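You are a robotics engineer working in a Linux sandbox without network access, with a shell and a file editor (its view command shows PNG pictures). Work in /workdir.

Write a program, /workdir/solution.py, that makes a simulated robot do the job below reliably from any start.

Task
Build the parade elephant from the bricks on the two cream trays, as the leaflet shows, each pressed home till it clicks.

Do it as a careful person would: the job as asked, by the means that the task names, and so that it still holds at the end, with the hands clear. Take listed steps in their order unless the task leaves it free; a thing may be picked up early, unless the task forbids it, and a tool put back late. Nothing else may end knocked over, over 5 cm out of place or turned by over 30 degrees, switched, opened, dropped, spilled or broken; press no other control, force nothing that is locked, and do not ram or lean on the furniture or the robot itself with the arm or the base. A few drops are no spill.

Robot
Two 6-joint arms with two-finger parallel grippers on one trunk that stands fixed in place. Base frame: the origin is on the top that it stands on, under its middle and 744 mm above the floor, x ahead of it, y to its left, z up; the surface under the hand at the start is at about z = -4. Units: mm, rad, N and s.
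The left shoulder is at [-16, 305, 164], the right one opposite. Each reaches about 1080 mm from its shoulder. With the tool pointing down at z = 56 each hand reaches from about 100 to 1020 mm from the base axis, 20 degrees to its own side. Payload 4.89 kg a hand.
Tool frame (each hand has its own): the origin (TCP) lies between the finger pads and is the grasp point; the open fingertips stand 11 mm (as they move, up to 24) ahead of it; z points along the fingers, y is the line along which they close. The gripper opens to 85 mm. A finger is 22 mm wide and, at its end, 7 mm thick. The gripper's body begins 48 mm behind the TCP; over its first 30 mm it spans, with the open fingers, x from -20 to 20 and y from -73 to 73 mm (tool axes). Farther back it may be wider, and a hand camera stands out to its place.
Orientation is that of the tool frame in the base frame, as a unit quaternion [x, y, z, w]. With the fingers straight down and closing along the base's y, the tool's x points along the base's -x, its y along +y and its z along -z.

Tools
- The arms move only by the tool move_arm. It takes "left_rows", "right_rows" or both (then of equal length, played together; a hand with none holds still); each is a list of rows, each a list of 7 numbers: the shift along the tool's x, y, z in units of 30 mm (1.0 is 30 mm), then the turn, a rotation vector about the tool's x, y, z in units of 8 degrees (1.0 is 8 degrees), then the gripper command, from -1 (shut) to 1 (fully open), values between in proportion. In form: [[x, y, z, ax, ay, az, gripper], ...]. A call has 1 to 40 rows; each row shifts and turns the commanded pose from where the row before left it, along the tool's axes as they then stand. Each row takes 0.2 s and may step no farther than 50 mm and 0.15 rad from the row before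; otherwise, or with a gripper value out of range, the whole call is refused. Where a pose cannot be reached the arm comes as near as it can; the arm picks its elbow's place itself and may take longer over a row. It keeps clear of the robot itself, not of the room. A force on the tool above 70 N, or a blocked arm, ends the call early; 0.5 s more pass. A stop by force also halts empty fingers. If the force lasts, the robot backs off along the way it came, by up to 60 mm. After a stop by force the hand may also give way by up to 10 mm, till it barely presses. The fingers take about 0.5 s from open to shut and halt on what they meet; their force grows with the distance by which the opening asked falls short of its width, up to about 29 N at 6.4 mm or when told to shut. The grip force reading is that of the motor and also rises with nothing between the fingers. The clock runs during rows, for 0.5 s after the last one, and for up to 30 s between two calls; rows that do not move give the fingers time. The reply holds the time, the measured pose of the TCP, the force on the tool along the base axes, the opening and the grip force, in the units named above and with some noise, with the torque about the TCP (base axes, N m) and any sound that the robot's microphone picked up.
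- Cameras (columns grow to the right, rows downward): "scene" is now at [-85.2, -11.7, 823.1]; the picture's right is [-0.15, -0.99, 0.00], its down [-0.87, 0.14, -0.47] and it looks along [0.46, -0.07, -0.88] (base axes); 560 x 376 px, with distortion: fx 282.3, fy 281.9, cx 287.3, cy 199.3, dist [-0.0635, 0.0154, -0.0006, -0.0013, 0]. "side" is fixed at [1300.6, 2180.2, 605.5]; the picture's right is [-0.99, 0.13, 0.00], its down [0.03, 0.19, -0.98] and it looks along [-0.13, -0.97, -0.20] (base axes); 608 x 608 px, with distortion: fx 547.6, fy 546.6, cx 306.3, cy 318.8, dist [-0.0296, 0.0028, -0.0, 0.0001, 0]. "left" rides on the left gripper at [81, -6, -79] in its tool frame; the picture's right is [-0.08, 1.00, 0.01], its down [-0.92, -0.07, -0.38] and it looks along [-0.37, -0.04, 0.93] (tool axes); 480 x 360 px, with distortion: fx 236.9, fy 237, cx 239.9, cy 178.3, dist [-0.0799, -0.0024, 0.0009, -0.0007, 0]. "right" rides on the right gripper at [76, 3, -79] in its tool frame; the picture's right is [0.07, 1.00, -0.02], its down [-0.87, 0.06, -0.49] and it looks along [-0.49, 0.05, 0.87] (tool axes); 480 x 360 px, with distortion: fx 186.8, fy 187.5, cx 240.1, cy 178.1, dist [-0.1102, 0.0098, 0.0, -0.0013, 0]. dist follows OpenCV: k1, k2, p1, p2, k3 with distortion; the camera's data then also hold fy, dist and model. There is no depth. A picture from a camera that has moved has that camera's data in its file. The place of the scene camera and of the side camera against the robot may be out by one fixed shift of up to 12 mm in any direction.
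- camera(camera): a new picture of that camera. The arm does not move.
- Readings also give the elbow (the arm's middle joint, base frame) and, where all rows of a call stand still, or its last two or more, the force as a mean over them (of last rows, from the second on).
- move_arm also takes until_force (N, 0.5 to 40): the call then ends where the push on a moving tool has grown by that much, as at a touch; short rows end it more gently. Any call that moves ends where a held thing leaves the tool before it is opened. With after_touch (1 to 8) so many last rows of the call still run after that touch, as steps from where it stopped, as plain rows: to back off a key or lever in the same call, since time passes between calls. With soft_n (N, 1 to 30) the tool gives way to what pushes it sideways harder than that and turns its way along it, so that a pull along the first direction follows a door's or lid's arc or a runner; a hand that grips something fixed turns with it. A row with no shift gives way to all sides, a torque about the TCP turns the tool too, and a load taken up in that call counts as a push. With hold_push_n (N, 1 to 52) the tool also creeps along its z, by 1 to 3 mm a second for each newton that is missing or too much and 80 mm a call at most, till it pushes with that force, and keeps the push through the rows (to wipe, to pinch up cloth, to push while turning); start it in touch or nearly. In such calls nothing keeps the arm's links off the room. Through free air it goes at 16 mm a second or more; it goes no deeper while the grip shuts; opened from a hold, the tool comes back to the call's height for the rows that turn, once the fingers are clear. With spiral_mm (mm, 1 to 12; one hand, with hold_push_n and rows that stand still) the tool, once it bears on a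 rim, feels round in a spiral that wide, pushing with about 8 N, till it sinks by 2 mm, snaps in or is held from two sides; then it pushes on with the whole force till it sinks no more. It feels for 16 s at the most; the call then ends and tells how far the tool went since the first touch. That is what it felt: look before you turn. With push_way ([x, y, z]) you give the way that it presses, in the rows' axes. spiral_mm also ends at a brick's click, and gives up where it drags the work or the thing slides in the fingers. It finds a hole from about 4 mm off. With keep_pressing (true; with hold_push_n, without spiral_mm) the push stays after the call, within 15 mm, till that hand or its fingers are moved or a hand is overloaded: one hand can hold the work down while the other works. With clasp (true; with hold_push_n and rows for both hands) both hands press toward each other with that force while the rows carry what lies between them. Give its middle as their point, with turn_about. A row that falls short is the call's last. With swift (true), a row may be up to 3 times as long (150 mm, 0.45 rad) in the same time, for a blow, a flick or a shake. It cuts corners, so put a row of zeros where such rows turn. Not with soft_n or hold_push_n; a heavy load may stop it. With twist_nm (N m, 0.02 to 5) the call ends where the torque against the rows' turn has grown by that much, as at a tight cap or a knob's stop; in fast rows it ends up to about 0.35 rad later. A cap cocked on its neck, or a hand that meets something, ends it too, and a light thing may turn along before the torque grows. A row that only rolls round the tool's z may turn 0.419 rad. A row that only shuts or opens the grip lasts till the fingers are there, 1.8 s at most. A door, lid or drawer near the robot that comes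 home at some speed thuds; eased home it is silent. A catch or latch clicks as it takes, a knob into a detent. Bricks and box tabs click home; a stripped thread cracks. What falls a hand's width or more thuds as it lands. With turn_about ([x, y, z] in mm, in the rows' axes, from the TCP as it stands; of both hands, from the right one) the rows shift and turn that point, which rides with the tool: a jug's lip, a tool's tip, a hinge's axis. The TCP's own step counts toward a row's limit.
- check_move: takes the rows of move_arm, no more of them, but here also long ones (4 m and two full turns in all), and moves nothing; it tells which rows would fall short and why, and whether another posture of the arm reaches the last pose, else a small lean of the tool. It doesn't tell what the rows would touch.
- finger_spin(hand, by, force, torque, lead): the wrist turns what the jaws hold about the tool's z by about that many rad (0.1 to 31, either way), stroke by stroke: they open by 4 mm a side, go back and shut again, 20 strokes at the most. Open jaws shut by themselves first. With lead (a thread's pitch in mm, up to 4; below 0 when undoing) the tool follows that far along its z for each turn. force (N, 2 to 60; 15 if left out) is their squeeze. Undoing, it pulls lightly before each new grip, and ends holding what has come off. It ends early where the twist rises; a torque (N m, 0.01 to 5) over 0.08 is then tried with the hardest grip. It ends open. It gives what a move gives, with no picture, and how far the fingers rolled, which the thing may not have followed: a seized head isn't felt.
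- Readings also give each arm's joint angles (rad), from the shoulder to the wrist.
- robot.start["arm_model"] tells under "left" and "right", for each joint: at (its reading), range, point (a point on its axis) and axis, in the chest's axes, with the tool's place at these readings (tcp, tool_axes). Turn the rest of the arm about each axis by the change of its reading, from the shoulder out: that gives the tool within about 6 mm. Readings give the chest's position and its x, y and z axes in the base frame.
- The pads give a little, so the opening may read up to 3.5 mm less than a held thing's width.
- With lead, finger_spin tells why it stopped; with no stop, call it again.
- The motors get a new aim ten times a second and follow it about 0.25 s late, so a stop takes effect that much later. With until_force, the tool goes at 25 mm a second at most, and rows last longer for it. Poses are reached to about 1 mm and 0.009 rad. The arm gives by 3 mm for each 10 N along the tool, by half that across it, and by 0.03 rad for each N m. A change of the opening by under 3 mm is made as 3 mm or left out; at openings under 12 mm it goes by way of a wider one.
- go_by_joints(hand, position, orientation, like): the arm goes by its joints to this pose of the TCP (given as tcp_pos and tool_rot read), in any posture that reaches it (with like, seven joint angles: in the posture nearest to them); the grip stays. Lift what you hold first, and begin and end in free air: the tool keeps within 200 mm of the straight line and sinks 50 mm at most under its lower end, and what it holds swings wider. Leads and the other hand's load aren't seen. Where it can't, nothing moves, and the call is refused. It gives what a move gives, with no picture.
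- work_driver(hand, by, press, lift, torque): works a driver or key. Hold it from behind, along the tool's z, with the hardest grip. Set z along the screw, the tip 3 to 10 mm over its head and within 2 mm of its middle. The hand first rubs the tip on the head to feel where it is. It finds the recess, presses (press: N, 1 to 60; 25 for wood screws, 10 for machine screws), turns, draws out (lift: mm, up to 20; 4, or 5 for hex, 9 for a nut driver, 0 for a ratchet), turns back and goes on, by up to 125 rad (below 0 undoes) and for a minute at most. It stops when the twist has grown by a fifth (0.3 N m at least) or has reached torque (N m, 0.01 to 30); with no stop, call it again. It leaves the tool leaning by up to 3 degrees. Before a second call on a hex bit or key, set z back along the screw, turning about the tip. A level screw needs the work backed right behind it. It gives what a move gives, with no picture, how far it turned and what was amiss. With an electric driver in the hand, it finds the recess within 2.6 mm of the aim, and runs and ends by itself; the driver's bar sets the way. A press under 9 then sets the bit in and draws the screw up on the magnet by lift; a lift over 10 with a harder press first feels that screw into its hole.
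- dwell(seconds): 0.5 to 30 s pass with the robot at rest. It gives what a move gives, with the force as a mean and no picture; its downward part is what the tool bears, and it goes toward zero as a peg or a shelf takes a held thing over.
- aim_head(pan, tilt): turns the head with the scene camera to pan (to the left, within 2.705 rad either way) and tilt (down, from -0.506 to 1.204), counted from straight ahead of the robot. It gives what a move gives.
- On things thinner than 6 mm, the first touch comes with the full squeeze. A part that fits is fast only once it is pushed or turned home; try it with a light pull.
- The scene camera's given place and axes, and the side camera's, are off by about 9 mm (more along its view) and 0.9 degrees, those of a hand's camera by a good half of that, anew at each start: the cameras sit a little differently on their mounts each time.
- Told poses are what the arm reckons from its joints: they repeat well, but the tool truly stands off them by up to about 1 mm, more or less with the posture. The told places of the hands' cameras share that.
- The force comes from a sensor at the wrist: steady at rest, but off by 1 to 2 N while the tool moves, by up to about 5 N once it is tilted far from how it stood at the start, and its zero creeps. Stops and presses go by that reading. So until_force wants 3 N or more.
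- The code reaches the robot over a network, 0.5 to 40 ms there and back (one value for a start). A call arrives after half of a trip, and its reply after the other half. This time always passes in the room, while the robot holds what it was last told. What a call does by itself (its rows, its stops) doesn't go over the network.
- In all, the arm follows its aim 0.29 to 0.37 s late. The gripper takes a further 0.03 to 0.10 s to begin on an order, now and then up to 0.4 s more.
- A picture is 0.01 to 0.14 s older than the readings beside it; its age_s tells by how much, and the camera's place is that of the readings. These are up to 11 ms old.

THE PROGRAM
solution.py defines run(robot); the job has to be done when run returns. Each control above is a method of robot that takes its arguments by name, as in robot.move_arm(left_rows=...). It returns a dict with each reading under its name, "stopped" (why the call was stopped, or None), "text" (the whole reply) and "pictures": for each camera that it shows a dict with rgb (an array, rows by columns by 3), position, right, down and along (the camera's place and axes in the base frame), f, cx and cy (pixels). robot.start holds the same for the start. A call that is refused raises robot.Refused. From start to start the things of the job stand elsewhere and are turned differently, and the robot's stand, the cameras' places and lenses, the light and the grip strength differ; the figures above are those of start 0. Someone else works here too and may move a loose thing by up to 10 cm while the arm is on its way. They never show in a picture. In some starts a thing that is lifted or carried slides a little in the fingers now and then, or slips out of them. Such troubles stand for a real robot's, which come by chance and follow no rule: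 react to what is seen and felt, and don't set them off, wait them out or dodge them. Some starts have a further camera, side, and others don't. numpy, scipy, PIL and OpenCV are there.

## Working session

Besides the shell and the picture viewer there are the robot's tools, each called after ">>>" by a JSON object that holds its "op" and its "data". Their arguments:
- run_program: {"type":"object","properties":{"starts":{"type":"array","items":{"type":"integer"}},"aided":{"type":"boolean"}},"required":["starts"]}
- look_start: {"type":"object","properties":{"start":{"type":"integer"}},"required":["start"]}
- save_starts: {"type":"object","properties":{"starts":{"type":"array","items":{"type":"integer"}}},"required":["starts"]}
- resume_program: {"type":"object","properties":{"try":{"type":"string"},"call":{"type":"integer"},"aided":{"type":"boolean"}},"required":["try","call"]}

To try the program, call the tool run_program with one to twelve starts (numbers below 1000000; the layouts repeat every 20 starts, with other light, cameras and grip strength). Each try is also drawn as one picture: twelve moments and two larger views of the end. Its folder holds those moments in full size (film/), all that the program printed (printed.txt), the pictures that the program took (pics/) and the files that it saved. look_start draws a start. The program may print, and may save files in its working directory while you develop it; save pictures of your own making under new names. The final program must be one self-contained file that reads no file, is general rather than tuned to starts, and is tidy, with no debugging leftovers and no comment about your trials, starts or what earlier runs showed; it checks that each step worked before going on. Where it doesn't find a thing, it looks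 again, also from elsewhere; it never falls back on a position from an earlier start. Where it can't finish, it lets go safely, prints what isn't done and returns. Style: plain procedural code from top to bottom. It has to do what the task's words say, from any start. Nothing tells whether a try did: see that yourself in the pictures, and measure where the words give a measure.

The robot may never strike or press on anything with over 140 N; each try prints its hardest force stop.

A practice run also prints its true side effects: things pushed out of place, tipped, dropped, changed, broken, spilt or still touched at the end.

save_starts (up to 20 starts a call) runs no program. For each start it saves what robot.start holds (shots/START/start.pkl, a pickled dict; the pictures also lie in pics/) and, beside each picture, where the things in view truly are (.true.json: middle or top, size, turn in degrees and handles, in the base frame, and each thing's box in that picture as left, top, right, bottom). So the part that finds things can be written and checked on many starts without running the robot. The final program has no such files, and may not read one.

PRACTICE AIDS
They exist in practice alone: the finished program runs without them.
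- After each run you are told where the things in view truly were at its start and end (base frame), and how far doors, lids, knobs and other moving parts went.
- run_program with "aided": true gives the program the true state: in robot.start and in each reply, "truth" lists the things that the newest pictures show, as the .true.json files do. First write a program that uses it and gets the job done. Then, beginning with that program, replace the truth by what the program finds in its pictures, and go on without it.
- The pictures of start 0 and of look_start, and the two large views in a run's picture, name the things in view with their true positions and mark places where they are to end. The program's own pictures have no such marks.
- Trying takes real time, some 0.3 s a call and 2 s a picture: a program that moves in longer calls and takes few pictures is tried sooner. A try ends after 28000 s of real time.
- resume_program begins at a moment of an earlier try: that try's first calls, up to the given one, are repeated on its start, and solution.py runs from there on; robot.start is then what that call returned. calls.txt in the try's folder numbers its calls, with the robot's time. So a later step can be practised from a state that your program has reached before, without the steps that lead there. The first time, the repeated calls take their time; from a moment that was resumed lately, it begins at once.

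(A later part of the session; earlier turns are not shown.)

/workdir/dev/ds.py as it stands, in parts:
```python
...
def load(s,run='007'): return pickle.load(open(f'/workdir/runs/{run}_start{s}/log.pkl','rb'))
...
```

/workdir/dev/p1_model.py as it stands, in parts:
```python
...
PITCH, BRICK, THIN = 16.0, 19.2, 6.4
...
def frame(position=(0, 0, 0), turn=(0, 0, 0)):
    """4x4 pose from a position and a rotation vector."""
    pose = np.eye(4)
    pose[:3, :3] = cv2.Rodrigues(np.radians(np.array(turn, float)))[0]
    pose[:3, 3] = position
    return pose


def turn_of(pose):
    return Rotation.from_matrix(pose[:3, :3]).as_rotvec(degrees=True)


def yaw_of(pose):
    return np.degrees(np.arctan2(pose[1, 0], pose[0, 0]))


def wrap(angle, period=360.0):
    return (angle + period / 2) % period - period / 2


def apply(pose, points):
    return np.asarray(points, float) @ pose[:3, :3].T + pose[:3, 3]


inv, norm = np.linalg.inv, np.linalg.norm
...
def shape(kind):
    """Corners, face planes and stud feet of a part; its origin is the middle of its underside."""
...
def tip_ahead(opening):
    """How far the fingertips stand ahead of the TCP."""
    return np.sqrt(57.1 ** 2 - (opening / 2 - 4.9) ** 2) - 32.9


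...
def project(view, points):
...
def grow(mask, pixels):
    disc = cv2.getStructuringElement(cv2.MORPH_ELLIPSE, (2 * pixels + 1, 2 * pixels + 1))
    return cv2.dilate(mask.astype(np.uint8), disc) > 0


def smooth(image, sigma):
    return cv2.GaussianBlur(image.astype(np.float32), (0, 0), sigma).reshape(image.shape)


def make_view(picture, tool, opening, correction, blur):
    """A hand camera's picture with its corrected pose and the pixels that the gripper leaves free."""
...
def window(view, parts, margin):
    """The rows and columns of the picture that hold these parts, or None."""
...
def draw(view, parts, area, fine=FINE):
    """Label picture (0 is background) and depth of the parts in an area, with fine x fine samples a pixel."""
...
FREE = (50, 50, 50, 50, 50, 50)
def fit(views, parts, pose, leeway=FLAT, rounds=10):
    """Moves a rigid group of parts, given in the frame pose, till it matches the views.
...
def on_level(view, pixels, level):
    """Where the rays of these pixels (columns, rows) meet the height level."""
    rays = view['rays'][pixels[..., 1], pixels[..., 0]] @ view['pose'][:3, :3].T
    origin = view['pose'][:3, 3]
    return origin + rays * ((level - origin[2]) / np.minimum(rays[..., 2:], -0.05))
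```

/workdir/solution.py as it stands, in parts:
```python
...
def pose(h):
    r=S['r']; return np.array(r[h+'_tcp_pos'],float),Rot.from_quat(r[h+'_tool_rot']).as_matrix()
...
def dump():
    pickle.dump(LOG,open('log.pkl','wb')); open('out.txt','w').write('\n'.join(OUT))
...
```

View /tmp/a.png

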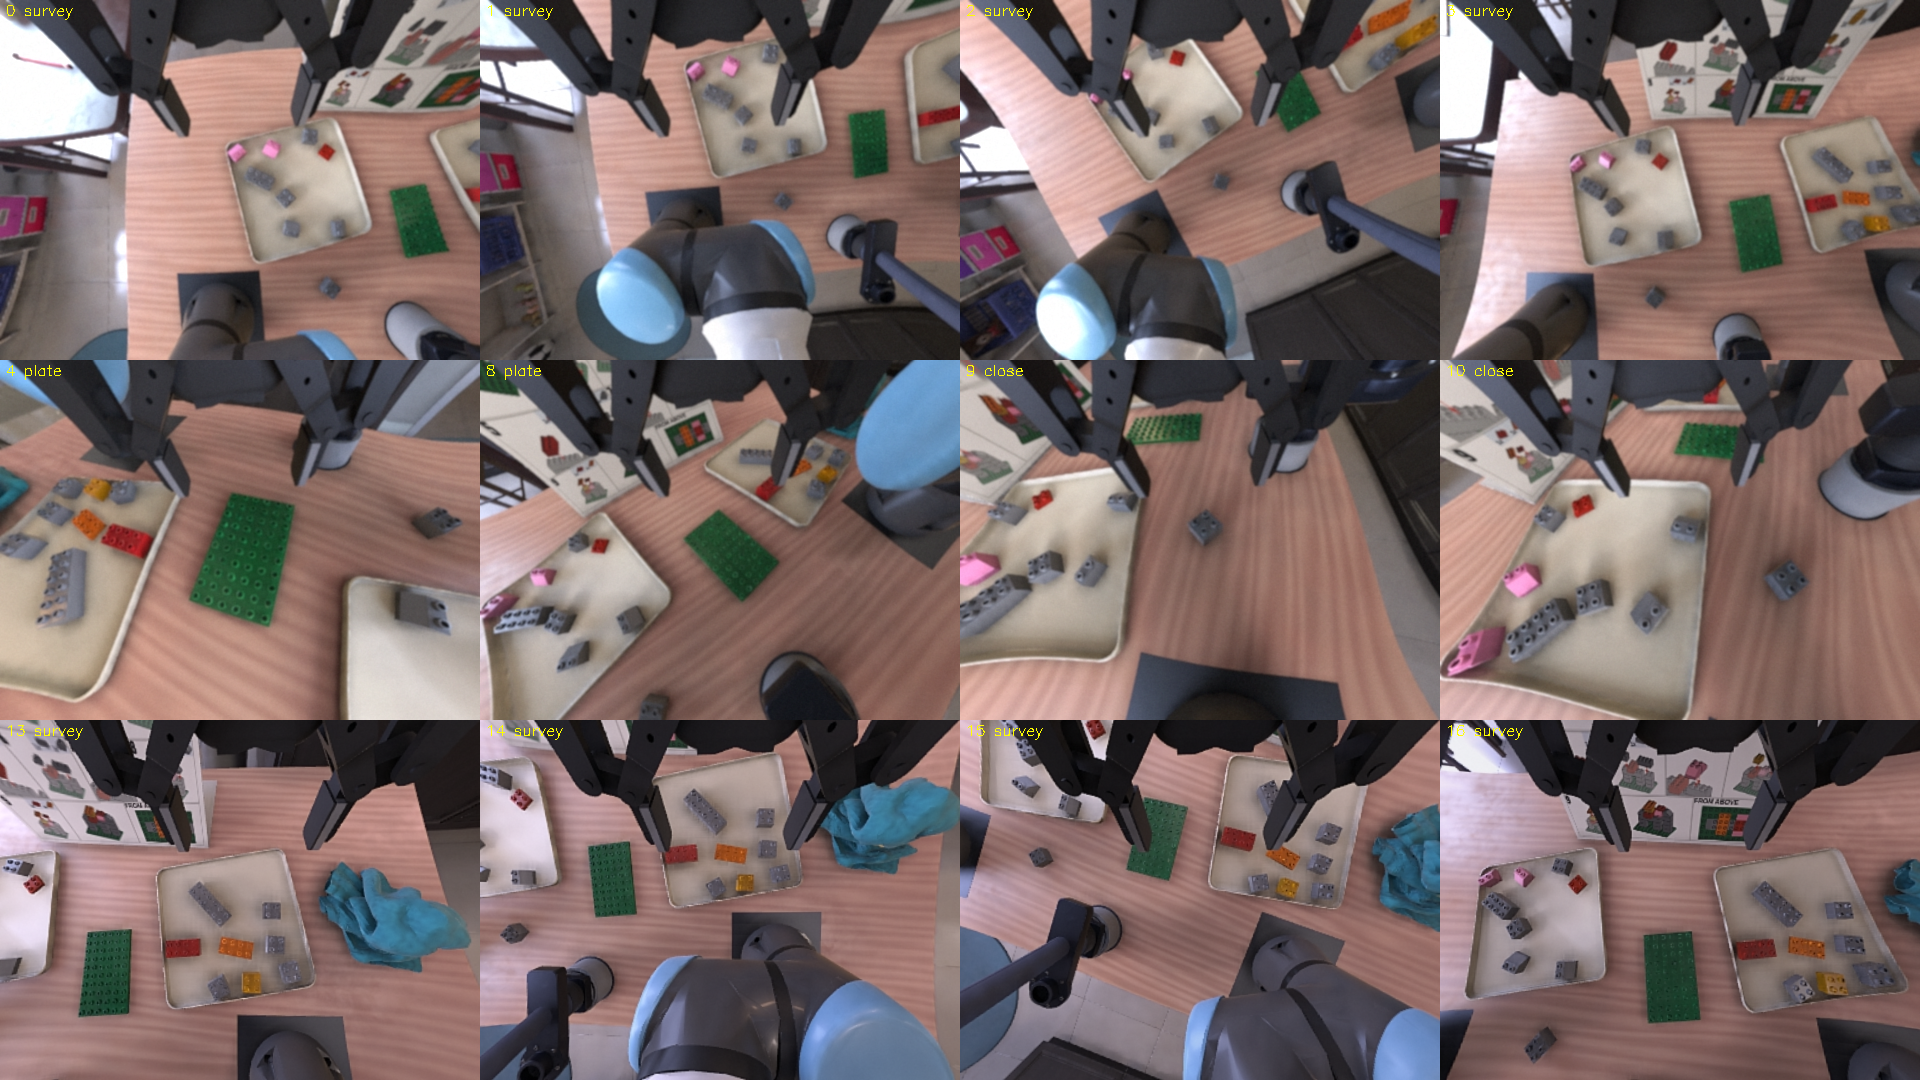

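```bash
cd /workdir && python3 - <<'E'
import pickle
L=pickle.load(open('/workdir/runs/007_start7/log.pkl','rb'))
p=L[5]['pictures']['left']; print({k:v for k,v in p.items() if k!='rgb'})
print({k:v for k,v in L[5]['read'].items() if k not in('truth','text')})
s=pickle.load(open('/workdir/shots/3/start.pkl','rb'))
print(s.keys()); print(s['arm_model'])
E
grep -h click runs/004_start0/out.txt runs/005_start0/out.txt runs/008_start0/out.txt | head -5
```

```text
{'position': array([221.1, -41. , 168.4]), 'right': array([0.9808, 0.1892, 0.0466]), 'down': array([ 0.1813, -0.9737,  0.1382]), 'along': array([ 0.0715, -0.1271, -0.9893]), 'f': 148.3, 'cx': 235.4, 'cy': 178.7, 'fy': 148.7, 'dist': array([-0.1103,  0.0211,  0.0004,  0.0011,  0.    ]), 'model': 'radial', 'age_s': 0.043}
{'stopped': None, 'time': 20.2, 'left_tcp_pos': [240.4, -99.4, 71.4], 'left_tool_rot': [0.603, 0.787, 0.078, -0.105], 'left_contact_force': [-1.7, 0.3, -0.1], 'left_moment': [-0.05, -0.23, -0.04], 'left_grip_width': 85.1, 'left_grip_force': 0.0, 'left_joint angles': [1.023, 0.428, 0.0, 1.74, 1.916, 1.641, -0.276], 'left_elbow': [146.1, 265.9, 550.7], 'right_tcp_pos': [400.4, -480.3, 319.2], 'right_tool_rot': [0.0, 1.0, 0.0, 0.0], 'right_contact_force': [1.8, -0.1, 0.8], 'right_moment': [0.03, 0.26, -0.01], 'right_grip_width': 85.1, 'right_grip_force': 0.1, 'right_joint angles': [-0.572, -0.421, 0.0, 1.967, 1.548, 1.571, -0.572], 'right_elbow': [-82.0, -320.1, 552.0], "left joints allow a turn about the tool's z of": [2.793, -3.316], 'chest position': [0.1, 0.0, 164.0], 'chest axes': [[1.0, 0.0, 0.0], [0.0, 1.0, 0.0], [0.0, 0.0, 1.0]], 'head pan, tilt': [0.164, 0.988]}
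dict_keys(['stopped', 'text', 'time', 'left_tcp_pos', 'left_tool_rot', 'left_contact_force', 'left_moment', 'left_grip_width', 'left_grip_force', 'left_joint angles', 'left_elbow', 'right_tcp_pos', 'right_tool_rot', 'right_contact_force', 'right_moment', 'right_grip_width', 'right_grip_force', 'right_joint angles', 'right_elbow', 'chest position', 'chest axes', 'pictures', 'arm_model'])
{'left': {'at': [0.08151, 0.19495, 0.0, 1.54008, 1.73538, 1.56992, 0.08063], 'range': [[-2.96706, 2.96706], [-1.65806, 1.95477], [0.0, 0.0], [0.03491, 2.86234], [-1.15192, 4.76475], [-2.96706, 2.96706], [-3.05433, 3.05433]], 'point': [[60.0, 420.0, 0.0], [48.8, 282.5, 0.0], [48.8, 282.5, 0.0], [141.5, 406.3, 417.0], [526.9, 374.9, 352.9], [516.6, 248.3, 352.9], [616.3, 240.1, 252.9]], 'axis': [[0.0, 0.0, -1.0], [0.0814, 0.9967, 0.0], [0.0, 0.0, 0.0], [0.0814, 0.9967, 0.0], [-0.0814, -0.9967, 0.0], [0.9967, -0.0814, 0.0003], [-0.0003, 0.0009, 1.0]], 'slides': [False, False, False, False, False, False, False], 'tcp': [616.3, 239.9, 110.9], 'tool_axes': [[-1.0, 0.0009, -0.0003], [0.0009, 1.0, -0.0009], [0.0003, -0.0009, -1.0]]}, 'right': {'at': [0.02339, 0.18361, 0.0, 1.39417, 1.57708, 1.56992, 0.02321], 'range': [[-2.96706, 2.96706], [-1.65806, 1.95477], [0.0, 0.0], [0.03491, 2.86234], [-1.15192, 4.76475], [-2.96706, 2.96706], [-3.05433, 3.05433]], 'point': [[60.0, -420.0, 0.0], [56.8, -282.0, 0.0], [56.8, -282.0, 0.0], [137.4, -411.2, 417.9], [529.3, -402.0, 415.2], [526.3, -275.1, 415.2], [626.2, -272.7, 315.1]], 'axis': [[0.0, 0.0, 1.0], [-0.0233, 0.9997, 0.0], [0.0, 0.0, 0.0], [-0.0233, 0.9997, 0.0], [0.0233, -0.9997, 0.0], [-0.9997, -0.0233, 0.0006], [-0.0006, 0.0008, -1.0]], 'slides': [False, False, False, False, False, False, False], 'tcp': [626.1, -272.6, 173.1], 'tool_axes': [[-1.0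, -0.0001, 0.0006], [-0.0001, 1.0, 0.0008], [-0.0006, 0.0008, -1.0]]}}
push [ 321.4 -108.5   31.9] e [ 0.2 -0.2  4.8] w 31.6 28.4 F [-2.0, 2.3, 13.7] [0.06, -0.02, -0.03] t 42.6 None {'heard': 'click'}
spiral [256.2 -95.7  32.3] e [-0.7  0.1 -4.6] w 31.6 28.4 F [-0.5, 0.4, 2.1] [-0.02, 0.07, -0.02] t 31.3 stopped in row 3 (left hand): it sank and bears again, or is held from two sides; the commanded pose is now the measured one {'the left tool went since the first touch': [-0.8, 0.5, -4.4], 'heard': 'click', 'stopped in row 3 (left hand)': 'it sank and bears again, or is held from two sides; the commanded pose is now the measured one'}
heard: click
```

```bash
cd /workdir && cat > dev/p3_move.py <<'E'

# ---------------------------------------------------------------- moving an arm

DOWN = np.diag([-1.0, 1, -1, 1])
OPEN = 85.0


def hand_pose(position, yaw, tilt=0.0):
    """Fingers down; at yaw 0 the camera is on the robot's side; tilt leans the wrist away from the camera."""
    return frame(position, (0, 0, yaw)) @ frame(turn=(0, tilt, 0)) @ DOWN


def heading(tool):
    return np.degrees(np.arctan2(-tool[0, 1], tool[1, 1]))


def raised(pose, by):
    return frame((0, 0, by)) @ pose


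def note(arm, reply):
    name = arm['name']
    arm['tool'] = frame(reply[name + '_tcp_pos'], Rotation.from_quat(reply[name + '_tool_rot']).as_rotvec(degrees=True))
    arm['width'], arm['force'] = reply[name + '_grip_width'], np.array(reply[name + '_contact_force'])
    arm['clicks'] += str(reply.get('heard')).count('click')


def make_arm(robot, name):
    shoulder = np.array(robot.start['arm_model'][name]['point'][0][:2])
    arm = {'robot': robot, 'name': name, 'base': shoulder, 'side': np.sign(shoulder[1]), 'clicks': 0,
           'correction': np.eye(4), 'blur': 0.8, 'opening': OPEN}
    note(arm, robot.start)
    arm['aim'] = arm['tool']
    return arm


def rows_through(arm, poses, step, angle):
    rows, start = [], arm['aim']
    for goal in poses:
        shift, turn = goal[:3, 3] - start[:3, 3], turn_of(inv(start) @ goal)
        count = max(1, int(np.ceil(max(norm(shift) / step, norm(turn) / angle))))
        for i in range(count):
            axes = (start @ frame(turn=turn * i / count))[:3, :3]
            rows.append(np.r_[axes.T @ shift / count / 30, turn / count / 8, arm['opening'] / 42.5 - 1].tolist())
        start = goal
    return rows


def move(arm, poses, step=45.0, rest=2, **options):
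    """Moves through the poses and rests for some rows.  Tells whether the call ran to its end."""
    start = arm['aim']
    rows = rows_through(arm, list(poses) + list(poses[-1:]) * rest, step, 8.0)
    for first in range(0, len(rows), 40):
        reply = arm['robot'].move_arm(**{arm['name'] + '_rows': rows[first:first + 40]}, **options)
        note(arm, reply)
        if reply['stopped']:
            arm['aim'] = arm['tool']
            if 'until_force' in options:
                way = (poses[-1] - start)[:3, 3] / norm((poses[-1] - start)[:3, 3])
                arm['aim'] = frame(way * (way @ (arm['tool'] - start)[:3, 3])) @ start
            return False
    arm['aim'] = poses[-1]
    return True


def set_grip(arm, opening):
    arm['opening'] = opening
    move(arm, [arm['aim']], rest=0)


def in_reach(arm, poses):
    try:
        text = arm['robot'].check_move(**{arm['name'] + '_rows': rows_through(arm, poses, 150.0, 45.0)})['text']
    except arm['robot'].Refused:
        return False
    return 'fall short' not in text


def wrist_angle(arm, tool):
    """The bearing of the arm, and how far the wrist is rolled from it, at a tool pose."""
    x, y = apply(tool, (0, 0, -140))[:2] - arm['base']
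    bearing = np.degrees(np.arctan2(y, x) + arm['side'] * np.arcsin(min(1.0, 127 / np.hypot(x, y))))
    return bearing, wrap(heading(tool) - bearing)


def in_the_open(arm, pose):
    """The pose shifted to where the hand can turn clear of the robot."""
    spot = np.array([max(pose[0, 3], 240), pose[1, 3]]) - arm['base']
    spot = arm['base'] + spot * max(1.0, 330 / norm(spot))
    return frame((*(spot - pose[:2, 3]), 0)) @ pose


def across(arm, start, goal):
    """Poses from start to goal that roll the wrist the way its range allows."""
    yaws = [sum(wrist_angle(arm, pose)) for pose in (start, goal)]
    leans = [frame(turn=(0, 0, -yaw)) @ frame(turn=turn_of(pose)) for yaw, pose in zip(yaws, (start, goal))]
    shares = np.linspace(0, 1, int(abs(yaws[1] - yaws[0]) / 40) + 2)[1:]
    return [frame(start[:3, 3] * (1 - t) + goal[:3, 3] * t, (0, 0, yaws[0] * (1 - t) + yaws[1] * t))
            @ leans[0] @ frame(turn=turn_of(inv(leans[0]) @ leans[1]) * t) for t in shares]


def route(arm, goal, height, then=()):
    """A way up to a safe height, across and down to the goal, or None if it or what follows is out of reach."""
    up, over = (raised(pose, max(0.0, height - pose[2, 3])) for pose in (arm['aim'], goal))
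    out, back = in_the_open(arm, up), in_the_open(arm, over)
    for way in ([up, *across(arm, up, over), goal], [up, out, *across(arm, out, back), over, goal]):
        if in_reach(arm, way + list(then)):
            return way
    return None


def follow(arm, way, step=45.0):
    """A move through free air.  Tells whether the hand arrived."""
    if way is None:
        return False
    move(arm, way, step)
    miss = inv(arm['aim']) @ arm['tool']
    share = 0.3 if norm(miss[:3, 3]) < 1.5 and norm(turn_of(miss)) < 0.8 else 1.0
    arm['aim'] = arm['aim'] @ frame(miss[:3, 3] * share, turn_of(miss) * share)
    miss = inv(way[-1]) @ arm['tool']
    return norm(miss[:3, 3]) < 5 and norm(turn_of(miss)) < 2


def look(arm):
    picture = arm['robot'].camera(camera=arm['name'])['pictures'][arm['name']]
    return make_view(picture, arm['tool'], min(arm['width'], OPEN), arm['correction'], arm['blur'])
E
cat > dev/dbg.py <<'E'

# ---- debugging wrapper (not part of the final program)
import pickle, traceback, time as _time
np.set_printoptions(precision=2, suppress=True, linewidth=200)
LOG, OUT, LAST = [], [], {}
def say(*a):
    OUT.append(f"[{len(LOG)}|{LAST.get('n',0)}] " + ' '.join(('%.2f' % x if isinstance(x, (float, np.floating)) else str(x)) for x in a))
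def six(T): return np.r_[T[:3, 3], turn_of(T)]
class Spy:
    def __init__(s, r): s.r = r; s.start = r.start; s.Refused = r.Refused; LAST['read'] = r.start; LAST['n'] = 0
    def check_move(s, **k): LAST['n'] += 1; return s.r.check_move(**k)
    def move_arm(s, **k):
        LAST['n'] += 1
        r = s.r.move_arm(**k); LAST['read'] = r
        if r.get('heard'): say('HEARD', r['heard'])
        if r['stopped'] and 'until_force' not in k: say('STOPPED', r['stopped'][:250])
        return r
    def camera(s, camera):
        LAST['n'] += 1
        r = s.r.camera(camera=camera); LAST['truth'] = r.get('truth')
        LOG.append(dict(r, cam=camera, tag='', n=LAST['n'], read={k: v for k, v in LAST['read'].items() if k not in ('pictures', 'arm_model', 'truth', 'text')}))
        return r
_look = look
def look(arm):
    v = _look(arm); LOG[-1]['corr'] = arm['correction']; LOG[-1]['blur'] = arm['blur']; v['id'] = len(LOG) - 1; return v
def tag(name, **k):
    LOG[-1]['tag'] = name; LOG[-1].update(k)
_run = run
def run(robot):
    t = _time.process_time()
    try: _run(Spy(robot))
    except Exception: say(traceback.format_exc()); print(traceback.format_exc()[-600:])
    say('END time', LAST['read']['time'], 'cpu', _time.process_time() - t)
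    pickle.dump(LOG, open('log.pkl', 'wb')); open('out.txt', 'w').write('\n'.join(OUT) + '\n')
E
cat > dev/x1.py <<'E'

def coarse(v,z):
    r,g,b=np.moveaxis(smooth(v['rgb'],0.8),-1,0)
    m=((g>1.25*r+3)&(g>1.15*b+3)&v['free']).astype('uint8')
    best=[]
    for c in cv2.findContours(m,cv2.RETR_EXTERNAL,cv2.CHAIN_APPROX_NONE)[0]:
        (x,y),(a,b),t=cv2.minAreaRect(on_level(v,c[:,0],z+5)[:,:2].astype('f'))
        best.append((abs(max(a,b)-162)+abs(min(a,b)-98),frame((x,y,z),(0,0,t if a>b else t+90))))
    return min(best,key=lambda b:b[0])[1]
B=[('base',np.eye(4))]
def calib(V,Q,level):
    pts=shape('base')[2][::7]
    px=[project(v,apply(q,pts)) for v,q in zip(V,Q)]
    flip=[0 if abs(wrap(yaw_of(q)-yaw_of(Q[0])))<90 else 180 for q in Q]
    def res(x):
        C=frame(x[:3],x[3:6])
        r=[(project(dict(v,pose=v['told']@C),apply(frame(x[6:9],(0,0,x[9]+f)),pts))-p).ravel() for v,p,f in zip(V,px,flip)]
        return np.concatenate(r+[x[:3]/30,x[3:6]/3]+([[10*(x[8]-level)]] if level is not None else []))
    o=least_squares(res,np.r_[np.zeros(6),Q[0][:3,3],yaw_of(Q[0])])
    say('calib',o.x,np.sqrt(np.mean(o.fun**2)))
    return frame(o.x[:3],o.x[3:6]),frame(o.x[6:9],(0,0,o.x[9]))
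def without(view, parts, pixels=3):
    area=window(view,parts,6); free=view['free'].copy()
    if area: free[area]&=~grow(draw(view,parts,area,1)[0]>0,pixels)
    return dict(view,free=free)
def run(robot):
    arms=[make_arm(robot,n) for n in ('left','right')]
    for a in arms: follow(a,route(a,hand_pose((400,a['side']*480,320),0),320))
    a=arms[0]
    follow(a,route(a,hand_pose((380,80,240),0,15),240)); look(a); T=LAST['truth']
    t=[t for t in T if 'base' in t['name']][0]; c=np.array(t['centre']); z=t['foot_top_z'][0]
    V=[];Q=[]
    for yaw,h,tilt,off in ((-120,100,0,25),(-40,70,15,40),(40,150,0,20),(120,90,0,30),(0,180,0,0)):
        yaw-=35; follow(a,route(a,hand_pose(apply(frame(c,(0,0,yaw)),(off+30,0,h)),yaw,tilt),60)); V.append(look(a))
        q,l=fit(V[-1:],B,coarse(V[-1],z),FREE,20); Q.append(q); say('plate',l)
    C,P=calib(V,Q,None)
    a['opening']=40; yaw=wrap(yaw_of(P)+35,90)-35
    follow(a,route(a,hand_pose(P[:3,3]+(0,0,45),yaw),0)); move(a,[raised(a['aim'],-25)],step=1.5,rest=0,until_force=4)
    table=a['tool'][2,3]-tip_ahead(a['width'])-10.5; say('table',table,a['force'])
    follow(a,[raised(a['aim'],60)])
    C,P=calib(V,Q,table); a['correction']=C
    built=list(B)
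    bricks=[t for t in T if t['name'].endswith('two-by-two brick') and t['centre'][1]>c[1] and norm(t['centre'][:2]-a['base'])>265 and t['centre'][0]>150]
    spots=[(-3,0,0),(1,0,0),(4,0,0),(-3,0,1),(1,0,1),(4,0,1),(4,0,2)]
    for n,(t,(sx,sy,layer)) in enumerate(zip(bricks,spots)):
        kind=t['name'].split()[0]+' 2x2'
        b=frame((*t['centre'][:2],table+4),(0,0,t['yaw'])); yaw=wrap(t['yaw']+20,90)-20
        a['opening']=85
        follow(a,route(a,hand_pose(apply(frame(b[:3,3],(0,0,yaw)),(45,0,75)),yaw),120)); v1=look(a); tag('close')
        b,l=fit([v1],[(kind,np.eye(4))],b)
        a['opening']=44
        g=hand_pose(b[:3,3]+(0,0,6.5+23.2),wrap(yaw_of(b)-yaw,90)+yaw)
        follow(a,[raised(g,25)]); v2=look(a); tag('pre')
        b2,l2=fit([v1,v2],[(kind,np.eye(4))],b,(5,5,5,0,0,5)); say(kind,'close',l,six(inv(b)@b2),l2)
        move(a,[raised(g,-15)],step=1.5,rest=0,until_force=4); floor=a['tool'][2,3]-tip_ahead(a['width']); say('floor',floor-table,a['force'])
        b[2,3]=floor; g[2,3]=floor+6.5+23.2
        move(a,[raised(a['aim'],g[2,3]-a['aim'][2,3])]); set_grip(a,0)
        held0=inv(a['tool'])@b@frame(turn=(0,0,90*round(wrap(yaw-yaw_of(b))/90)))
        place=frame((sx*16,sy*16,6+layer*BRICK))
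        turn=180*round(wrap(-35-yaw_of(P))/180); place=place@frame(turn=(0,0,turn))
        follow(a,route(a,raised(P@place@inv(held0),40),120)); v=look(a); tag('hover',held0=held0,P=P,built=list(built),place=place,kind=kind)
        H,l=fit([v],[(kind,np.eye(4))],v['tool']@held0,(5,5,0,0,0,5)); say('held flat',six(inv(v['tool']@held0)@H),l)
        H2,l=fit([v],[(kind,np.eye(4))],H,(5,5,5,0,5,5)); say('held free',six(inv(H)@H2),l)
        P2,l=fit([without(v,[(kind,H)])],built,P); say('plate',six(inv(P)@P2),l); P=P2
        held=inv(v['tool'])@H
        follow(a,[raised(P@place@inv(held),12)],10); v=look(a); tag('near')
        H2,l=fit([v],[(kind,np.eye(4))],v['tool']@held,(5,5,0,0,0,5)); say(' near held',six(inv(v['tool']@held)@H2),l)
        P2,l=fit([without(v,[(kind,H2)])],built,P); say(' near plate',six(inv(P@place)@P2@place),l)
        d=np.array([(1,0,0),(-1,0,0),(0,1,0),(0,-1,0)][(n+OFF)%4],float); target=P@place
        for off in (2.0,1.7,1.4,1.2,1.0,0.8,0.6,0.4,0.2,0,-0.3,-0.6):
            goal=target@frame(d*off)@inv(held)
            move(a,[raised(goal,12)],10,0); move(a,[raised(goal,6)],3)
            k=a['clicks']; e0=six(inv(target)@a['tool']@held)
            move(a,[raised(goal,-10)],step=1,rest=0,until_force=4); e1=six(inv(target)@a['tool']@held)
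            move(a,[raised(a['aim'],-14)],step=1,rest=0,until_force=18); e2=six(inv(target)@a['tool']@held)
            say('  off',d[:2]*off,'above',e0[[0,1,5]],'touch',e1[[0,1,2]],'push',e2,a['force'],a['clicks']-k)
            if a['clicks']>k or e2[2]<1.5: break
            move(a,[raised(goal,12)],10,0)
        v=look(a); tag('seated')
        H2,l=fit([v],[(kind,np.eye(4))],v['tool']@held,(5,5,0,0,0,5)); say(' seated held',six(inv(v['tool']@held)@H2),l)
        P2,l=fit([without(v,[(kind,H2)])],built,P); say(' seated plate',six(inv(P@place)@P2@place),l)
        move(a,[raised(a['aim'],a['tool'][2,3]-a['aim'][2,3])]); set_grip(a,44); follow(a,[raised(a['aim'],50)])
        built.append((kind,place))
OFF=0
E
cat dev/p1_model.py dev/p3_move.py dev/x1.py dev/dbg.py > solution.py
```

```text
(no output)
```

>>> {"op": "run_program", "data": {"starts": [0,2], "aided": true}}

```text
start 0: the program ran to its end; ended at 326 s after 232 calls; force stops 0; side effects: none; picture: runs/009_start0/film.png
truly, at the start (base frame, mm): green base plate middle [304.0, -105.0, 1.0], turned -11.0 degrees; grey two-by-two brick middle [223.0, 271.0, 12.0], turned 7.0 degrees; grey two-by-two brick middle [436.0, 178.0, 12.0], turned 153.0 degrees; grey two-by-two brick middle [203.0, -395.0, 12.0], turned -5.0 degrees; grey two-by-two brick middle [363.0, 72.0, 12.0], turned -31.0 degrees; grey two-by-two brick middle [431.0, -382.0, 12.0], turned 32.0 degrees; grey two-by-two brick middle [341.0, 289.0, 12.0], turned -154.0 degrees; grey two-by-six brick middle [379.0, -464.0, 12.0], turned 112.0 degrees; grey two-by-two brick middle [42.0, 73.0, 8.0], turned -4.0 degrees; red two-by-four brick middle [335.0, -281.0, 12.0], turned 37.0 degrees; grey two-by-two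 sloped brick middle [217.0, -317.0, 12.0], turned -179.0 degrees; grey two-by-four brick middle [434.0, 263.0, 12.0], turned -174.0 degrees; pink two-by-two sloped brick middle [242.0, -434.0, 12.0], turned -135.0 degrees; pink two-by-two sloped brick middle [361.0, -352.0, 12.0], turned -4.0 degrees; grey two-by-two sloped brick middle [237.0, 131.0, 12.0], turned 128.0 degrees; yellow two-by-two brick middle [351.0, 147.0, 12.0], turned -8.0 degrees
truly, at the end (base frame, mm): green base plate middle [309.0, -113.0, 1.0], turned -8.0 degrees; grey two-by-two brick middle [223.0, 271.0, 12.0], turned 7.0 degrees; grey two-by-two brick middle [356.0, -120.0, 14.0], turned 172.0 degrees; grey two-by-two brick middle [203.0, -395.0, 12.0], turned -5.0 degrees; grey two-by-two brick middle [293.0, -111.0, 14.0], turned -8.0 degrees; grey two-by-two brick middle [431.0, -382.0, 12.0], turned 32.0 degrees; grey two-by-two brick middle [244.0, -100.0, 18.0], turned -98.0 degrees; grey two-by-six brick middle [379.0, -464.0, 12.0], turned 112.0 degrees; grey two-by-two brick middle [42.0, 73.0, 8.0], turned -4.0 degrees; red two-by-four brick middle [335.0, -281.0, 12.0], turned 37.0 degrees; grey two-by-two sloped brick middle [217.0, -317.0, 12.0], turned -179.0 degrees; grey two-by-four brick middle [434.0, 263.0, 12.0], turned -174.0 degrees; pink two-by-two sloped brick middle [242.0, -434.0, 12.0], turned -135.0 degrees; pink two-by-two sloped brick middle [361.0, -352.0, 12.0], turned -4.0 degrees; grey two-by-two sloped brick middle [237.0, 131.0, 12.0], turned 128.0 degrees; yellow two-by-two brick middle [355.0, -87.0, 22.0], turned -7.0 degrees

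start 2: the program ran to its end; ended at 315 s after 222 calls; force stops 0; side effects: none; picture: runs/009_start2/film.png
truly, at the start (base frame, mm): green base plate middle [422.0, -17.0, 2.0], turned -31.0 degrees; grey two-by-two brick middle [268.0, -277.0, 13.0], turned 92.0 degrees; grey two-by-two brick middle [341.0, -343.0, 13.0], turned 155.0 degrees; grey two-by-two brick middle [378.0, -284.0, 13.0], turned 160.0 degrees; grey two-by-two brick middle [454.0, 180.0, 13.0], turned 42.0 degrees; grey two-by-two brick middle [325.0, 195.0, 13.0], turned 64.0 degrees; grey two-by-two brick middle [480.0, 141.0, 13.0], turned -139.0 degrees; grey two-by-six brick middle [344.0, -204.0, 13.0], turned 87.0 degrees; grey two-by-two brick middle [231.0, 250.0, 9.0], turned 153.0 degrees; red two-by-four brick middle [492.0, 308.0, 13.0], turned -112.0 degrees; grey two-by-two sloped brick middle [228.0, -183.0, 13.0], turned 170.0 degrees; grey two-by-four brick middle [393.0, -215.0, 13.0], turned -92.0 degrees; pink two-by-two sloped brick middle [444.0, 368.0, 13.0], turned 148.0 degrees; pink two-by-two sloped brick middle [381.0, 187.0, 13.0], turned -94.0 degrees; grey two-by-two sloped brick middle [204.0, -281.0, 13.0], turned 172.0 degrees; yellow two-by-two brick middle [527.0, 268.0, 13.0], turned 142.0 degrees
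truly, at the end (base frame, mm): green base plate middle [376.0, -9.0, 2.0], turned -31.0 degrees; grey two-by-two brick middle [268.0, -277.0, 13.0], turned 92.0 degrees; grey two-by-two brick middle [341.0, -343.0, 13.0], turned 155.0 degrees; grey two-by-two brick middle [378.0, -284.0, 13.0], turned 160.0 degrees; grey two-by-two brick middle [466.0, -45.0, 9.0], turned 59.0 degrees; grey two-by-two brick middle [414.0, -15.0, 19.0], turned 59.0 degrees; grey two-by-two brick middle [367.0, 15.0, 19.0], turned -122.0 degrees; grey two-by-six brick middle [344.0, -204.0, 13.0], turned 87.0 degrees; grey two-by-two brick middle [231.0, 250.0, 9.0], turned 153.0 degrees; red two-by-four brick middle [492.0, 308.0, 13.0], turned -112.0 degrees; grey two-by-two sloped brick middle [228.0, -183.0, 13.0], turned 170.0 degrees; grey two-by-four brick middle [393.0, -215.0, 13.0], turned -92.0 degrees; pink two-by-two sloped brick middle [444.0, 368.0, 13.0], turned 148.0 degrees; pink two-by-two sloped brick middle [381.0, 187.0, 13.0], turned -94.0 degrees; grey two-by-two sloped brick middle [204.0, -281.0, 13.0], turned 172.0 degrees; yellow two-by-two brick middle [462.0, -45.0, 32.0], turned 148.0 degrees
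```

```bash
cd /workdir && cat runs/009_start0/out.txt runs/009_start2/out.txt
```

```text
[2|10] plate 0.82
[3|13] plate 0.83
[4|16] plate 0.84
[5|19] plate 0.83
[6|22] plate 0.84
[6|22] calib [   4.34   -0.04   -2.85   -0.54   -0.09   -0.36  303.98 -104.47   -3.92  169.2 ] 0.11
[6|25] table -3.90 [-0.8 -0.1  1.9]
[6|26] calib [   4.35   -0.04   -2.86   -0.54   -0.1    -0.36  303.98 -104.47   -3.9   169.2 ] 0.11
[8|31] grey 2x2 close 0.80 [-0.   -0.14  0.23  0.    0.   -0.04] 0.74
[8|32] floor 3.96 [ 0.1 -0.2  1.7]
[9|37] held flat [1.7  0.51 0.   0.   0.   0.2 ] 0.84
[9|37] held free [-0.36 -0.03  0.34 -0.    0.34  0.04] 0.83
[9|37] plate [ 0.11 -0.16  0.    0.    0.   -0.01] 0.81
[10|39]  near held [-0.2  -0.34  0.    0.    0.    0.17] 0.81
[10|39]  near plate [-0.23 -0.04  0.   -0.   -0.   -0.  ] 0.79
[10|43]   off [2. 0.] above [ 2.18 -0.42 -0.13] touch [ 2.17 -0.32  4.77] push [ 2.5  -0.69  4.55 -0.15  0.2   0.22] [-0.3 -0.4  2. ] 0
[10|48]   off [1.7 0. ] above [ 2.04 -0.41  0.22] touch [ 2.18 -0.65  4.35] push [ 2.32 -0.83  4.35 -0.15  0.2   0.22] [-0.2  0.7  2.3] 0
[10|53] HEARD click
[10|53]   off [1.4 0. ] above [ 1.71 -0.27  0.22] touch [ 1.87 -0.61  3.55] push [ 1.83 -0.83  0.26 -0.13 -0.03  0.22] [-0.2  0.3  2.2] 1
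[11|54]  seated held [-0.1  -0.04  0.    0.    0.    0.08] 0.78
[11|54]  seated plate [ 0.93 -0.55  0.   -0.   -0.    0.26] 0.78
[13|62] grey 2x2 close 0.82 [ 0.1   0.06 -0.44 -0.   -0.   -0.23] 0.80
[13|63] floor 12.96 [0.2 0.4 2. ]
[14|68] held flat [-0.62 -0.58 -0.    0.    0.   -2.41] 0.34
[14|68] held free [-0.45  0.03 -1.65 -0.    3.52  0.13] 0.37
[14|68] plate [-1.    0.52  0.    0.    0.    0.27] 0.75
[15|70]  near held [-0.86 -0.13 -0.   -0.    0.   -1.35] 0.37
[15|70]  near plate [ 0.42 -0.07  0.   -0.   -0.    0.05] 0.74
[15|74] HEARD click
[15|74]   off [-2.  0.] above [-1.13 -0.52  0.1 ] touch [-1.04 -1.03 12.46] push [-1.75 -0.69  9.26 -0.   -0.14  0.11] [0.2 0.  2.1] 1
[16|75]  seated held [-0.7  -0.2  -0.   -0.   -0.   -1.28] 0.33
[16|75]  seated plate [-1.4   0.01  0.   -0.   -0.    2.52] 0.72
[18|83] grey 2x2 close 0.84 [-0.13 -0.08  1.07 -0.   -0.    0.07] 0.79
[18|84] floor 3.78 [-0.2  0.8  1.2]
[19|89] held flat [-1.78 -0.32 -0.   -0.   -0.    0.13] 0.67
[19|89] held free [ 1.9   0.32 -3.28  0.    0.41  0.07] 0.79
[19|89] plate [ 1.1  -0.81  0.    0.    0.    2.52] 0.75
[20|91]  near held [ 0.05 -0.01 -0.   -0.   -0.   -0.29] 0.66
[20|91]  near plate [ 0.16 -0.06  0.   -0.   -0.    0.04] 0.69
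[20|95]   off [0. 2.] above [-0.42  1.74 -0.08] touch [-0.36  1.74  7.88] push [ 0.24  1.12  7.78  0.26  0.09 -0.08] [0.  0.  1.9] 0
[20|100]   off [0.  1.7] above [-0.18  1.47 -0.08] touch [-0.12  1.47  7.78] push [ 0.47  0.85  7.78  0.26  0.09 -0.08] [ 0.2 -0.2  2.3] 0
[20|105]   off [0.  1.4] above [-0.46  1.46 -0.08] touch [-0.23  0.85  7.78] push [ 0.09  0.37  7.68  0.04 -0.04 -0.2 ] [-0.5 -0.3  2. ] 0
[20|110]   off [0.  1.2] above [-0.08  0.85 -0.2 ] touch [-0.08  0.85  7.58] push [-0.04  0.56  7.58  0.04 -0.04 -0.2 ] [-0.4  0.   1.5] 0
[20|115]   off [0. 1.] above [-0.26  0.73 -0.2 ] touch [-0.25  0.63  7.68] push [-0.01  0.36  7.68  0.04 -0.04 -0.2 ] [-0.2  0.8  1.9] 0
[20|120]   off [0.  0.8] above [-0.12  0.44 -0.2 ] touch [-0.12  0.44  7.58] push [ 0.23  0.09  7.58  0.04 -0.04 -0.2 ] [-0.4  0.   2.1] 0
[20|125]   off [0.  0.6] above [ 0.    0.26 -0.2 ] touch [0.   0.26 7.38] push [ 0.37 -0.19  7.38  0.04 -0.04 -0.2 ] [ 0.4 -0.4  1.8] 0
[20|130]   off [0.  0.4] above [ 0.34  0.   -0.2 ] touch [0.34 0.   7.58] push [ 0.48 -0.28  7.58  0.04 -0.04 -0.2 ] [0.3 0.4 1.6] 0
[20|135]   off [0.  0.2] above [ 0.13  0.07 -0.08] touch [0.1  0.02 7.58] push [ 0.35 -0.29  7.58  0.28 -0.14 -0.08] [0.2 0.3 2.4] 0
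[20|140]   off [0. 0.] above [ 0.28 -0.5  -0.08] touch [ 0.28 -0.5   7.48] push [ 0.42 -0.78  7.48  0.28 -0.14 -0.08] [-0.1 -0.1  1.7] 0
[20|145]   off [-0.  -0.3] above [ 0.28 -0.5  -0.08] touch [ 0.28 -0.56  7.68] push [ 0.44 -0.88  7.68  0.28 -0.14 -0.08] [-0.3  0.1  2.4] 0
[20|150]   off [-0.  -0.6] above [ 0.25 -1.01 -0.08] touch [ 0.35 -0.99  7.28] push [ 0.31 -1.4   7.28  0.28 -0.14 -0.08] [-0.5 -0.4  2. ] 0
[21|152]  seated held [ 0.3   0.03 -0.    0.   -0.    0.25] 0.67
[21|152]  seated plate [ 0.45  0.01  0.    0.   -0.    0.  ] 0.22
[23|160] yellow 2x2 close 0.84 [ 0.34 -0.   -0.68 -0.   -0.   -0.04] 0.83
[23|161] floor 3.74 [0.3 0.  1.6]
[24|166] held flat [ 0.64 -0.3  -0.   -0.    0.    0.28] 0.82
[24|166] held free [ 0.03 -0.03 -0.04 -0.    0.05 -0.01] 0.82
[24|166] plate [-0.5   0.12  0.   -0.   -0.    1.  ] 0.24
[25|168]  near held [ 0.33  0.05 -0.    0.   -0.   -0.05] 0.81
[25|168]  near plate [0.15 0.15 0.   0.   0.   0.03] 0.17
[25|172]   off [ 0. -2.] above [ 0.4  -2.25 -0.03] touch [ 0.32 -2.36  4.34] push [-0.03 -2.81  4.34  0.   -0.   -0.03] [1.  0.2 1.8] 0
[25|177]   off [ 0.  -1.7] above [-0.02 -2.1  -0.03] touch [ 0.08 -2.09  4.44] push [ 0.53 -2.43  4.34  0.   -0.   -0.03] [ 0.1 -0.3  2.3] 0
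[25|182]   off [ 0.  -1.4] above [-0.03 -2.   -0.03] touch [-0.04 -1.9   4.24] push [ 0.49 -2.14  4.24  0.   -0.   -0.03] [ 0.4 -0.1  1.5] 0
[25|187]   off [ 0.  -1.2] above [-0.08 -1.6  -0.03] touch [ 0.13 -1.68  4.24] push [ 0.46 -1.94  4.24  0.   -0.   -0.03] [0.  0.  2.2] 0
[25|192]   off [ 0. -1.] above [-0.13 -1.21 -0.03] touch [ 0.29 -1.36  4.54] push [ 0.58 -1.65  4.44 -0.22 -0.13 -0.03] [0.2 0.3 1.9] 0
[25|197]   off [ 0.  -0.8] above [-0.19 -1.14 -0.03] touch [-0.2  -1.04  4.14] push [ 0.16 -1.5   4.14 -0.22 -0.13 -0.03] [ 0.1 -0.2  1.9] 0
[25|202]   off [ 0.  -0.6] above [ 0.4  -0.96 -0.03] touch [ 0.1  -1.    4.24] push [ 0.35 -1.37  4.24 -0.22 -0.13 -0.03] [-0.4  0.1  2.4] 0
[25|207]   off [ 0.  -0.4] above [-0.04 -0.71 -0.03] touch [-0.25 -0.64  4.24] push [ 0.   -1.01  4.24 -0.22 -0.13 -0.03] [ 0.  -0.1  1.9] 0
[25|212]   off [ 0.  -0.2] above [-0.01 -0.91 -0.03] touch [ 0.31 -0.27  4.24] push [ 0.67 -0.73  4.24 -0.22 -0.13 -0.03] [0.4 0.7 1.6] 0
[25|217]   off [ 0. -0.] above [ 0.27 -0.78 -0.03] touch [ 0.35 -0.57  4.24] push [ 0.58 -0.84  4.24 -0.22 -0.13 -0.03] [0.2 0.1 2.1] 0
[25|222]   off [-0.   0.3] above [-0.2  -0.23 -0.03] touch [-0.18 -0.33  4.34] push [ 0.04 -0.5   4.34 -0.22 -0.13 -0.03] [0.  0.1 2. ] 0
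[25|227]   off [-0.   0.6] above [ 0.18  0.02 -0.03] touch [0.08 0.01 4.24] push [ 0.4  -0.16  4.24 -0.22 -0.13 -0.03] [-0.1 -0.3  1.7] 0
[26|229]  seated held [ 0.09  0.09  0.    0.   -0.    0.16] 0.81
[26|229]  seated plate [-0.01  0.03  0.    0.   -0.    0.  ] 0.03
[26|232] END time 325.80 cpu 20.02
[2|10] plate 0.86
[3|13] plate 0.84
[4|16] plate 0.84
[5|19] plate 0.86
[6|22] plate 0.84
[6|22] calib [  2.28   0.19   2.82   0.21   0.28   0.04 422.2  -17.44  -2.94 149.55] 0.09
[6|25] table -2.80 [ 0.3 -0.2  0.9]
[6|26] calib [  2.31   0.2    2.68   0.19   0.28   0.02 422.2  -17.45  -2.8  149.57] 0.09
[8|31] grey 2x2 close 0.83 [ 0.21  0.01  0.42 -0.    0.    0.11] 0.78
[8|32] floor 4.16 [-0.5 -0.6  1.1]
[9|37] held flat [ 0.32  1.24 -0.   -0.    0.    0.09] 0.72
[9|37] held free [ 0.43  0.03 -0.66  0.    0.21  0.05] 0.74
[9|37] plate [-0.03 -0.    0.   -0.    0.   -0.01] 0.00
[10|39]  near held [ 0.24 -0.27 -0.   -0.    0.    0.22] 0.74
[10|39]  near plate [ 0.01  0.    0.    0.    0.   -0.  ] 0.01
[10|43]   off [2. 0.] above [ 2.38  0.36 -0.1 ] touch [ 2.66  0.29 -5.84] push [ 3.15  0.13 -5.94  0.03  0.21 -0.1 ] [0.  0.2 1.1] 0
[11|44]  seated held [ 0.3  -0.17 -0.   -0.   -0.    0.02] 0.68
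[11|44]  seated plate [ 0.01  0.01  0.    0.   -0.    0.  ] 0.01
[13|52] grey 2x2 close 0.84 [ 0.05 -0.12 -0.47 -0.    0.   -0.08] 0.78
[13|53] floor 3.86 [ 0.6 -0.2  1. ]
[14|58] held flat [ 0.46  0.9  -0.   -0.    0.    0.67] 0.79
[14|58] held free [ 0.03  0.01 -0.21  0.    0.4   0.03] 0.80
[14|58] plate [-0.52 -0.34  0.   -0.   -0.    0.26] 0.06
[15|60]  near held [ 0.11 -0.   -0.    0.    0.   -0.09] 0.78
[15|60]  near plate [0.02 0.02 0.   0.   0.   0.01] 0.06
[15|64]   off [-2.  0.] above [-1.97  0.45  0.2 ] touch [-1.89  0.5   4.36] push [-1.03  0.1   4.56 -0.    0.02  0.2 ] [-0.1  0.3  0.5] 0
[15|69]   off [-1.7  0. ] above [-1.11  0.05  0.2 ] touch [-1.22  0.22  4.46] push [-0.61  0.09  4.46  0.03 -0.09  0.2 ] [ 0.  -0.7  1.1] 0
[15|74]   off [-1.4  0. ] above [-0.93 -0.07  0.2 ] touch [-0.96 -0.21  4.46] push [-0.11  0.04  4.46  0.03 -0.09  0.2 ] [ 0.2 -0.6  1.5] 0
[15|79]   off [-1.2  0. ] above [-0.6  -0.23  0.2 ] touch [-0.62 -0.01  4.46] push [ 0.02 -0.    4.36  0.03 -0.09  0.2 ] [ 0.6 -0.2  1.1] 0
[15|84]   off [-1.  0.] above [-1.06 -0.04  0.2 ] touch [-0.96 -0.21  4.36] push [ 0.02 -0.1   4.36 -0.    0.02  0.2 ] [0.  0.3 1. ] 0
[15|89]   off [-0.8  0. ] above [-1.1  -0.17  0.2 ] touch [-0.84 -0.02  4.06] push [ 0.37  0.2   4.56  0.03 -0.09  0.2 ] [ 0.3 -0.1  0.7] 0
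[15|94]   off [-0.6  0. ] above [-0.04 -0.02  0.2 ] touch [-0.1   0.29  4.36] push [ 0.14  0.08  4.36 -0.    0.02  0.2 ] [-0.3 -0.3  1.4] 0
[15|99]   off [-0.4  0. ] above [-0.43 -0.13  0.2 ] touch [-0.4   0.01  4.26] push [ 0.62 -0.23  4.36  0.03 -0.09  0.2 ] [ 0.2 -0.5  0.9] 0
[15|104]   off [-0.2  0. ] above [0.27 0.05 0.2 ] touch [0.14 0.08 4.36] push [ 0.92 -0.09  4.26 -0.17 -0.26  0.2 ] [0.2 0.  0.9] 0
[15|109]   off [-0.  0.] above [-0.25 -0.08  0.2 ] touch [ 0.56 -0.07  4.16] push [ 1.41 -0.15  4.26 -0.17 -0.26  0.2 ] [0.5 0.1 1.5] 0
[15|114]   off [ 0.3 -0. ] above [ 0.2  -0.05  0.2 ] touch [ 0.57 -0.3   4.06] push [ 1.1  -0.22  4.06 -0.17 -0.26  0.2 ] [ 0.  -0.3  1.2] 0
[15|119]   off [ 0.6 -0. ] above [ 0.74 -0.2   0.2 ] touch [ 0.71 -0.33  4.16] push [ 1.29 -0.34  4.16 -0.17 -0.26  0.2 ] [-0.6 -0.1  0.8] 0
[16|121]  seated held [-0.13  0.09  0.   -0.    0.   -0.19] 0.79
[16|121]  seated plate [-0.73  0.32  0.   -0.   -0.   -0.51] 0.07
[18|129] grey 2x2 close 0.82 [-0.31 -0.01  0.55 -0.   -0.    0.03] 0.77
[18|130] floor 4.18 [0.  0.2 0.7]
[19|135] held flat [ 0.37  0.53  0.   -0.    0.    0.25] 0.78
[19|135] held free [-0.17  0.02  0.07 -0.    0.41 -0.01] 0.77
[19|135] plate [ 0.36 -0.36  0.    0.    0.   -0.99] 0.13
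[20|137]  near held [ 0.17  0.23 -0.   -0.    0.    0.19] 0.79
[20|137]  near plate [-0.98  0.56 -0.   -0.   -0.   -0.42] 0.08
[20|141]   off [0. 2.] above [-0.06  2.08 -0.1 ] touch [0.1  1.82 4.58] push [ 0.69  1.92  4.58 -0.12 -0.07 -0.1 ] [0.3 0.3 0.8] 0
[20|146]   off [0.  1.7] above [ 0.27  1.92 -0.1 ] touch [0.41 1.89 4.68] push [ 1.09  1.72  4.58 -0.15  0.04 -0.1 ] [ 0.2 -0.6  1. ] 0
[20|151]   off [0.  1.4] above [ 0.48  1.58 -0.1 ] touch [0.77 1.87 4.48] push [ 0.92  1.62  4.48 -0.15  0.04 -0.1 ] [ 0.6 -0.3  0.9] 0
[20|156]   off [0.  1.2] above [-0.    1.41 -0.1 ] touch [0.31 1.48 4.58] push [ 0.96  1.19  4.58 -0.45 -0.16 -0.21] [0.  0.2 1.1] 0
[20|161]   off [0. 1.] above [-0.06  1.17 -0.21] touch [-0.06  1.17  4.68] push [ 0.63  1.    4.58  0.03 -0.15 -0.21] [0.5 0.2 1.4] 0
[20|166]   off [0.  0.8] above [ 0.13  1.05 -0.21] touch [0.66 1.14 4.48] push [ 1.22  0.85  4.48 -0.16 -0.32 -0.21] [-0.3  0.5  0.7] 0
[20|171]   off [0.  0.6] above [ 0.31  1.   -0.21] touch [0.27 0.87 4.48] push [ 0.91  0.78  4.48 -0.16 -0.32 -0.21] [ 0.4 -0.2  1. ] 0
[20|176]   off [0.  0.4] above [ 0.67  0.99 -0.21] touch [0.86 0.87 4.48] push [ 0.81  0.79  4.48 -0.05 -0.29 -0.21] [-0.2  0.3  0.8] 0
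[20|181]   off [0.  0.2] above [ 0.5   0.89 -0.21] touch [0.53 1.02 4.48] push [ 1.03  0.97  4.48 -0.16 -0.32 -0.21] [-0.3 -0.8  1.5] 0
[20|186]   off [0. 0.] above [ 0.04  0.49 -0.21] touch [0.04 0.49 4.48] push [ 0.7   0.54  4.48 -0.16 -0.32 -0.21] [-0.1 -0.2  1. ] 0
[20|191]   off [-0.  -0.3] above [ 0.05  0.27 -0.21] touch [0.14 0.32 4.48] push [ 0.8   0.21  4.38 -0.1  -0.54 -0.21] [ 0.2 -1.   1.1] 0
[20|196]   off [-0.  -0.6] above [ 0.47 -0.26 -0.21] touch [ 0.56 -0.21  4.48] push [ 0.82 -0.22  4.38 -0.12 -0.07 -0.21] [-0.4  0.4  1.6] 0
[21|198]  seated held [ 0.31  0.14 -0.    0.    0.    0.26] 0.79
[21|198]  seated plate [ 0.49 -0.14 -0.   -0.   -0.    0.2 ] 0.06
[23|206] yellow 2x2 close 0.84 [-0.17 -0.08 -0.49  0.    0.   -0.01] 0.83
[23|207] floor 3.98 [ 0.2 -0.4  0.5]
[24|212] held flat [ 0.83  0.36 -0.   -0.   -0.    0.52] 0.78
[24|212] held free [ 0.48 -0.   -0.63  0.    0.01 -0.03] 0.79
[24|212] plate [-0.54  0.2   0.   -0.   -0.    0.1 ] 0.06
[25|214]  near held [ 0.08 -0.02 -0.   -0.    0.   -0.1 ] 0.78
[25|214]  near plate [ 0.    0.04 -0.    0.    0.    0.02] 0.01
[25|218]   off [ 0. -2.] above [ 0.37 -1.8  -0.15] touch [ 0.35 -2.16 -1.92] push [ 1.04 -2.34 -1.92  0.07 -0.22 -0.15] [0.1 0.  1.5] 0
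[26|219]  seated held [ 0.08  0.14 -0.   -0.   -0.   -0.17] 0.74
[26|219]  seated plate [ 0.01 -0.01  0.    0.   -0.   -0.01] 0.00
[26|222] END time 315.40 cpu 18.79
```

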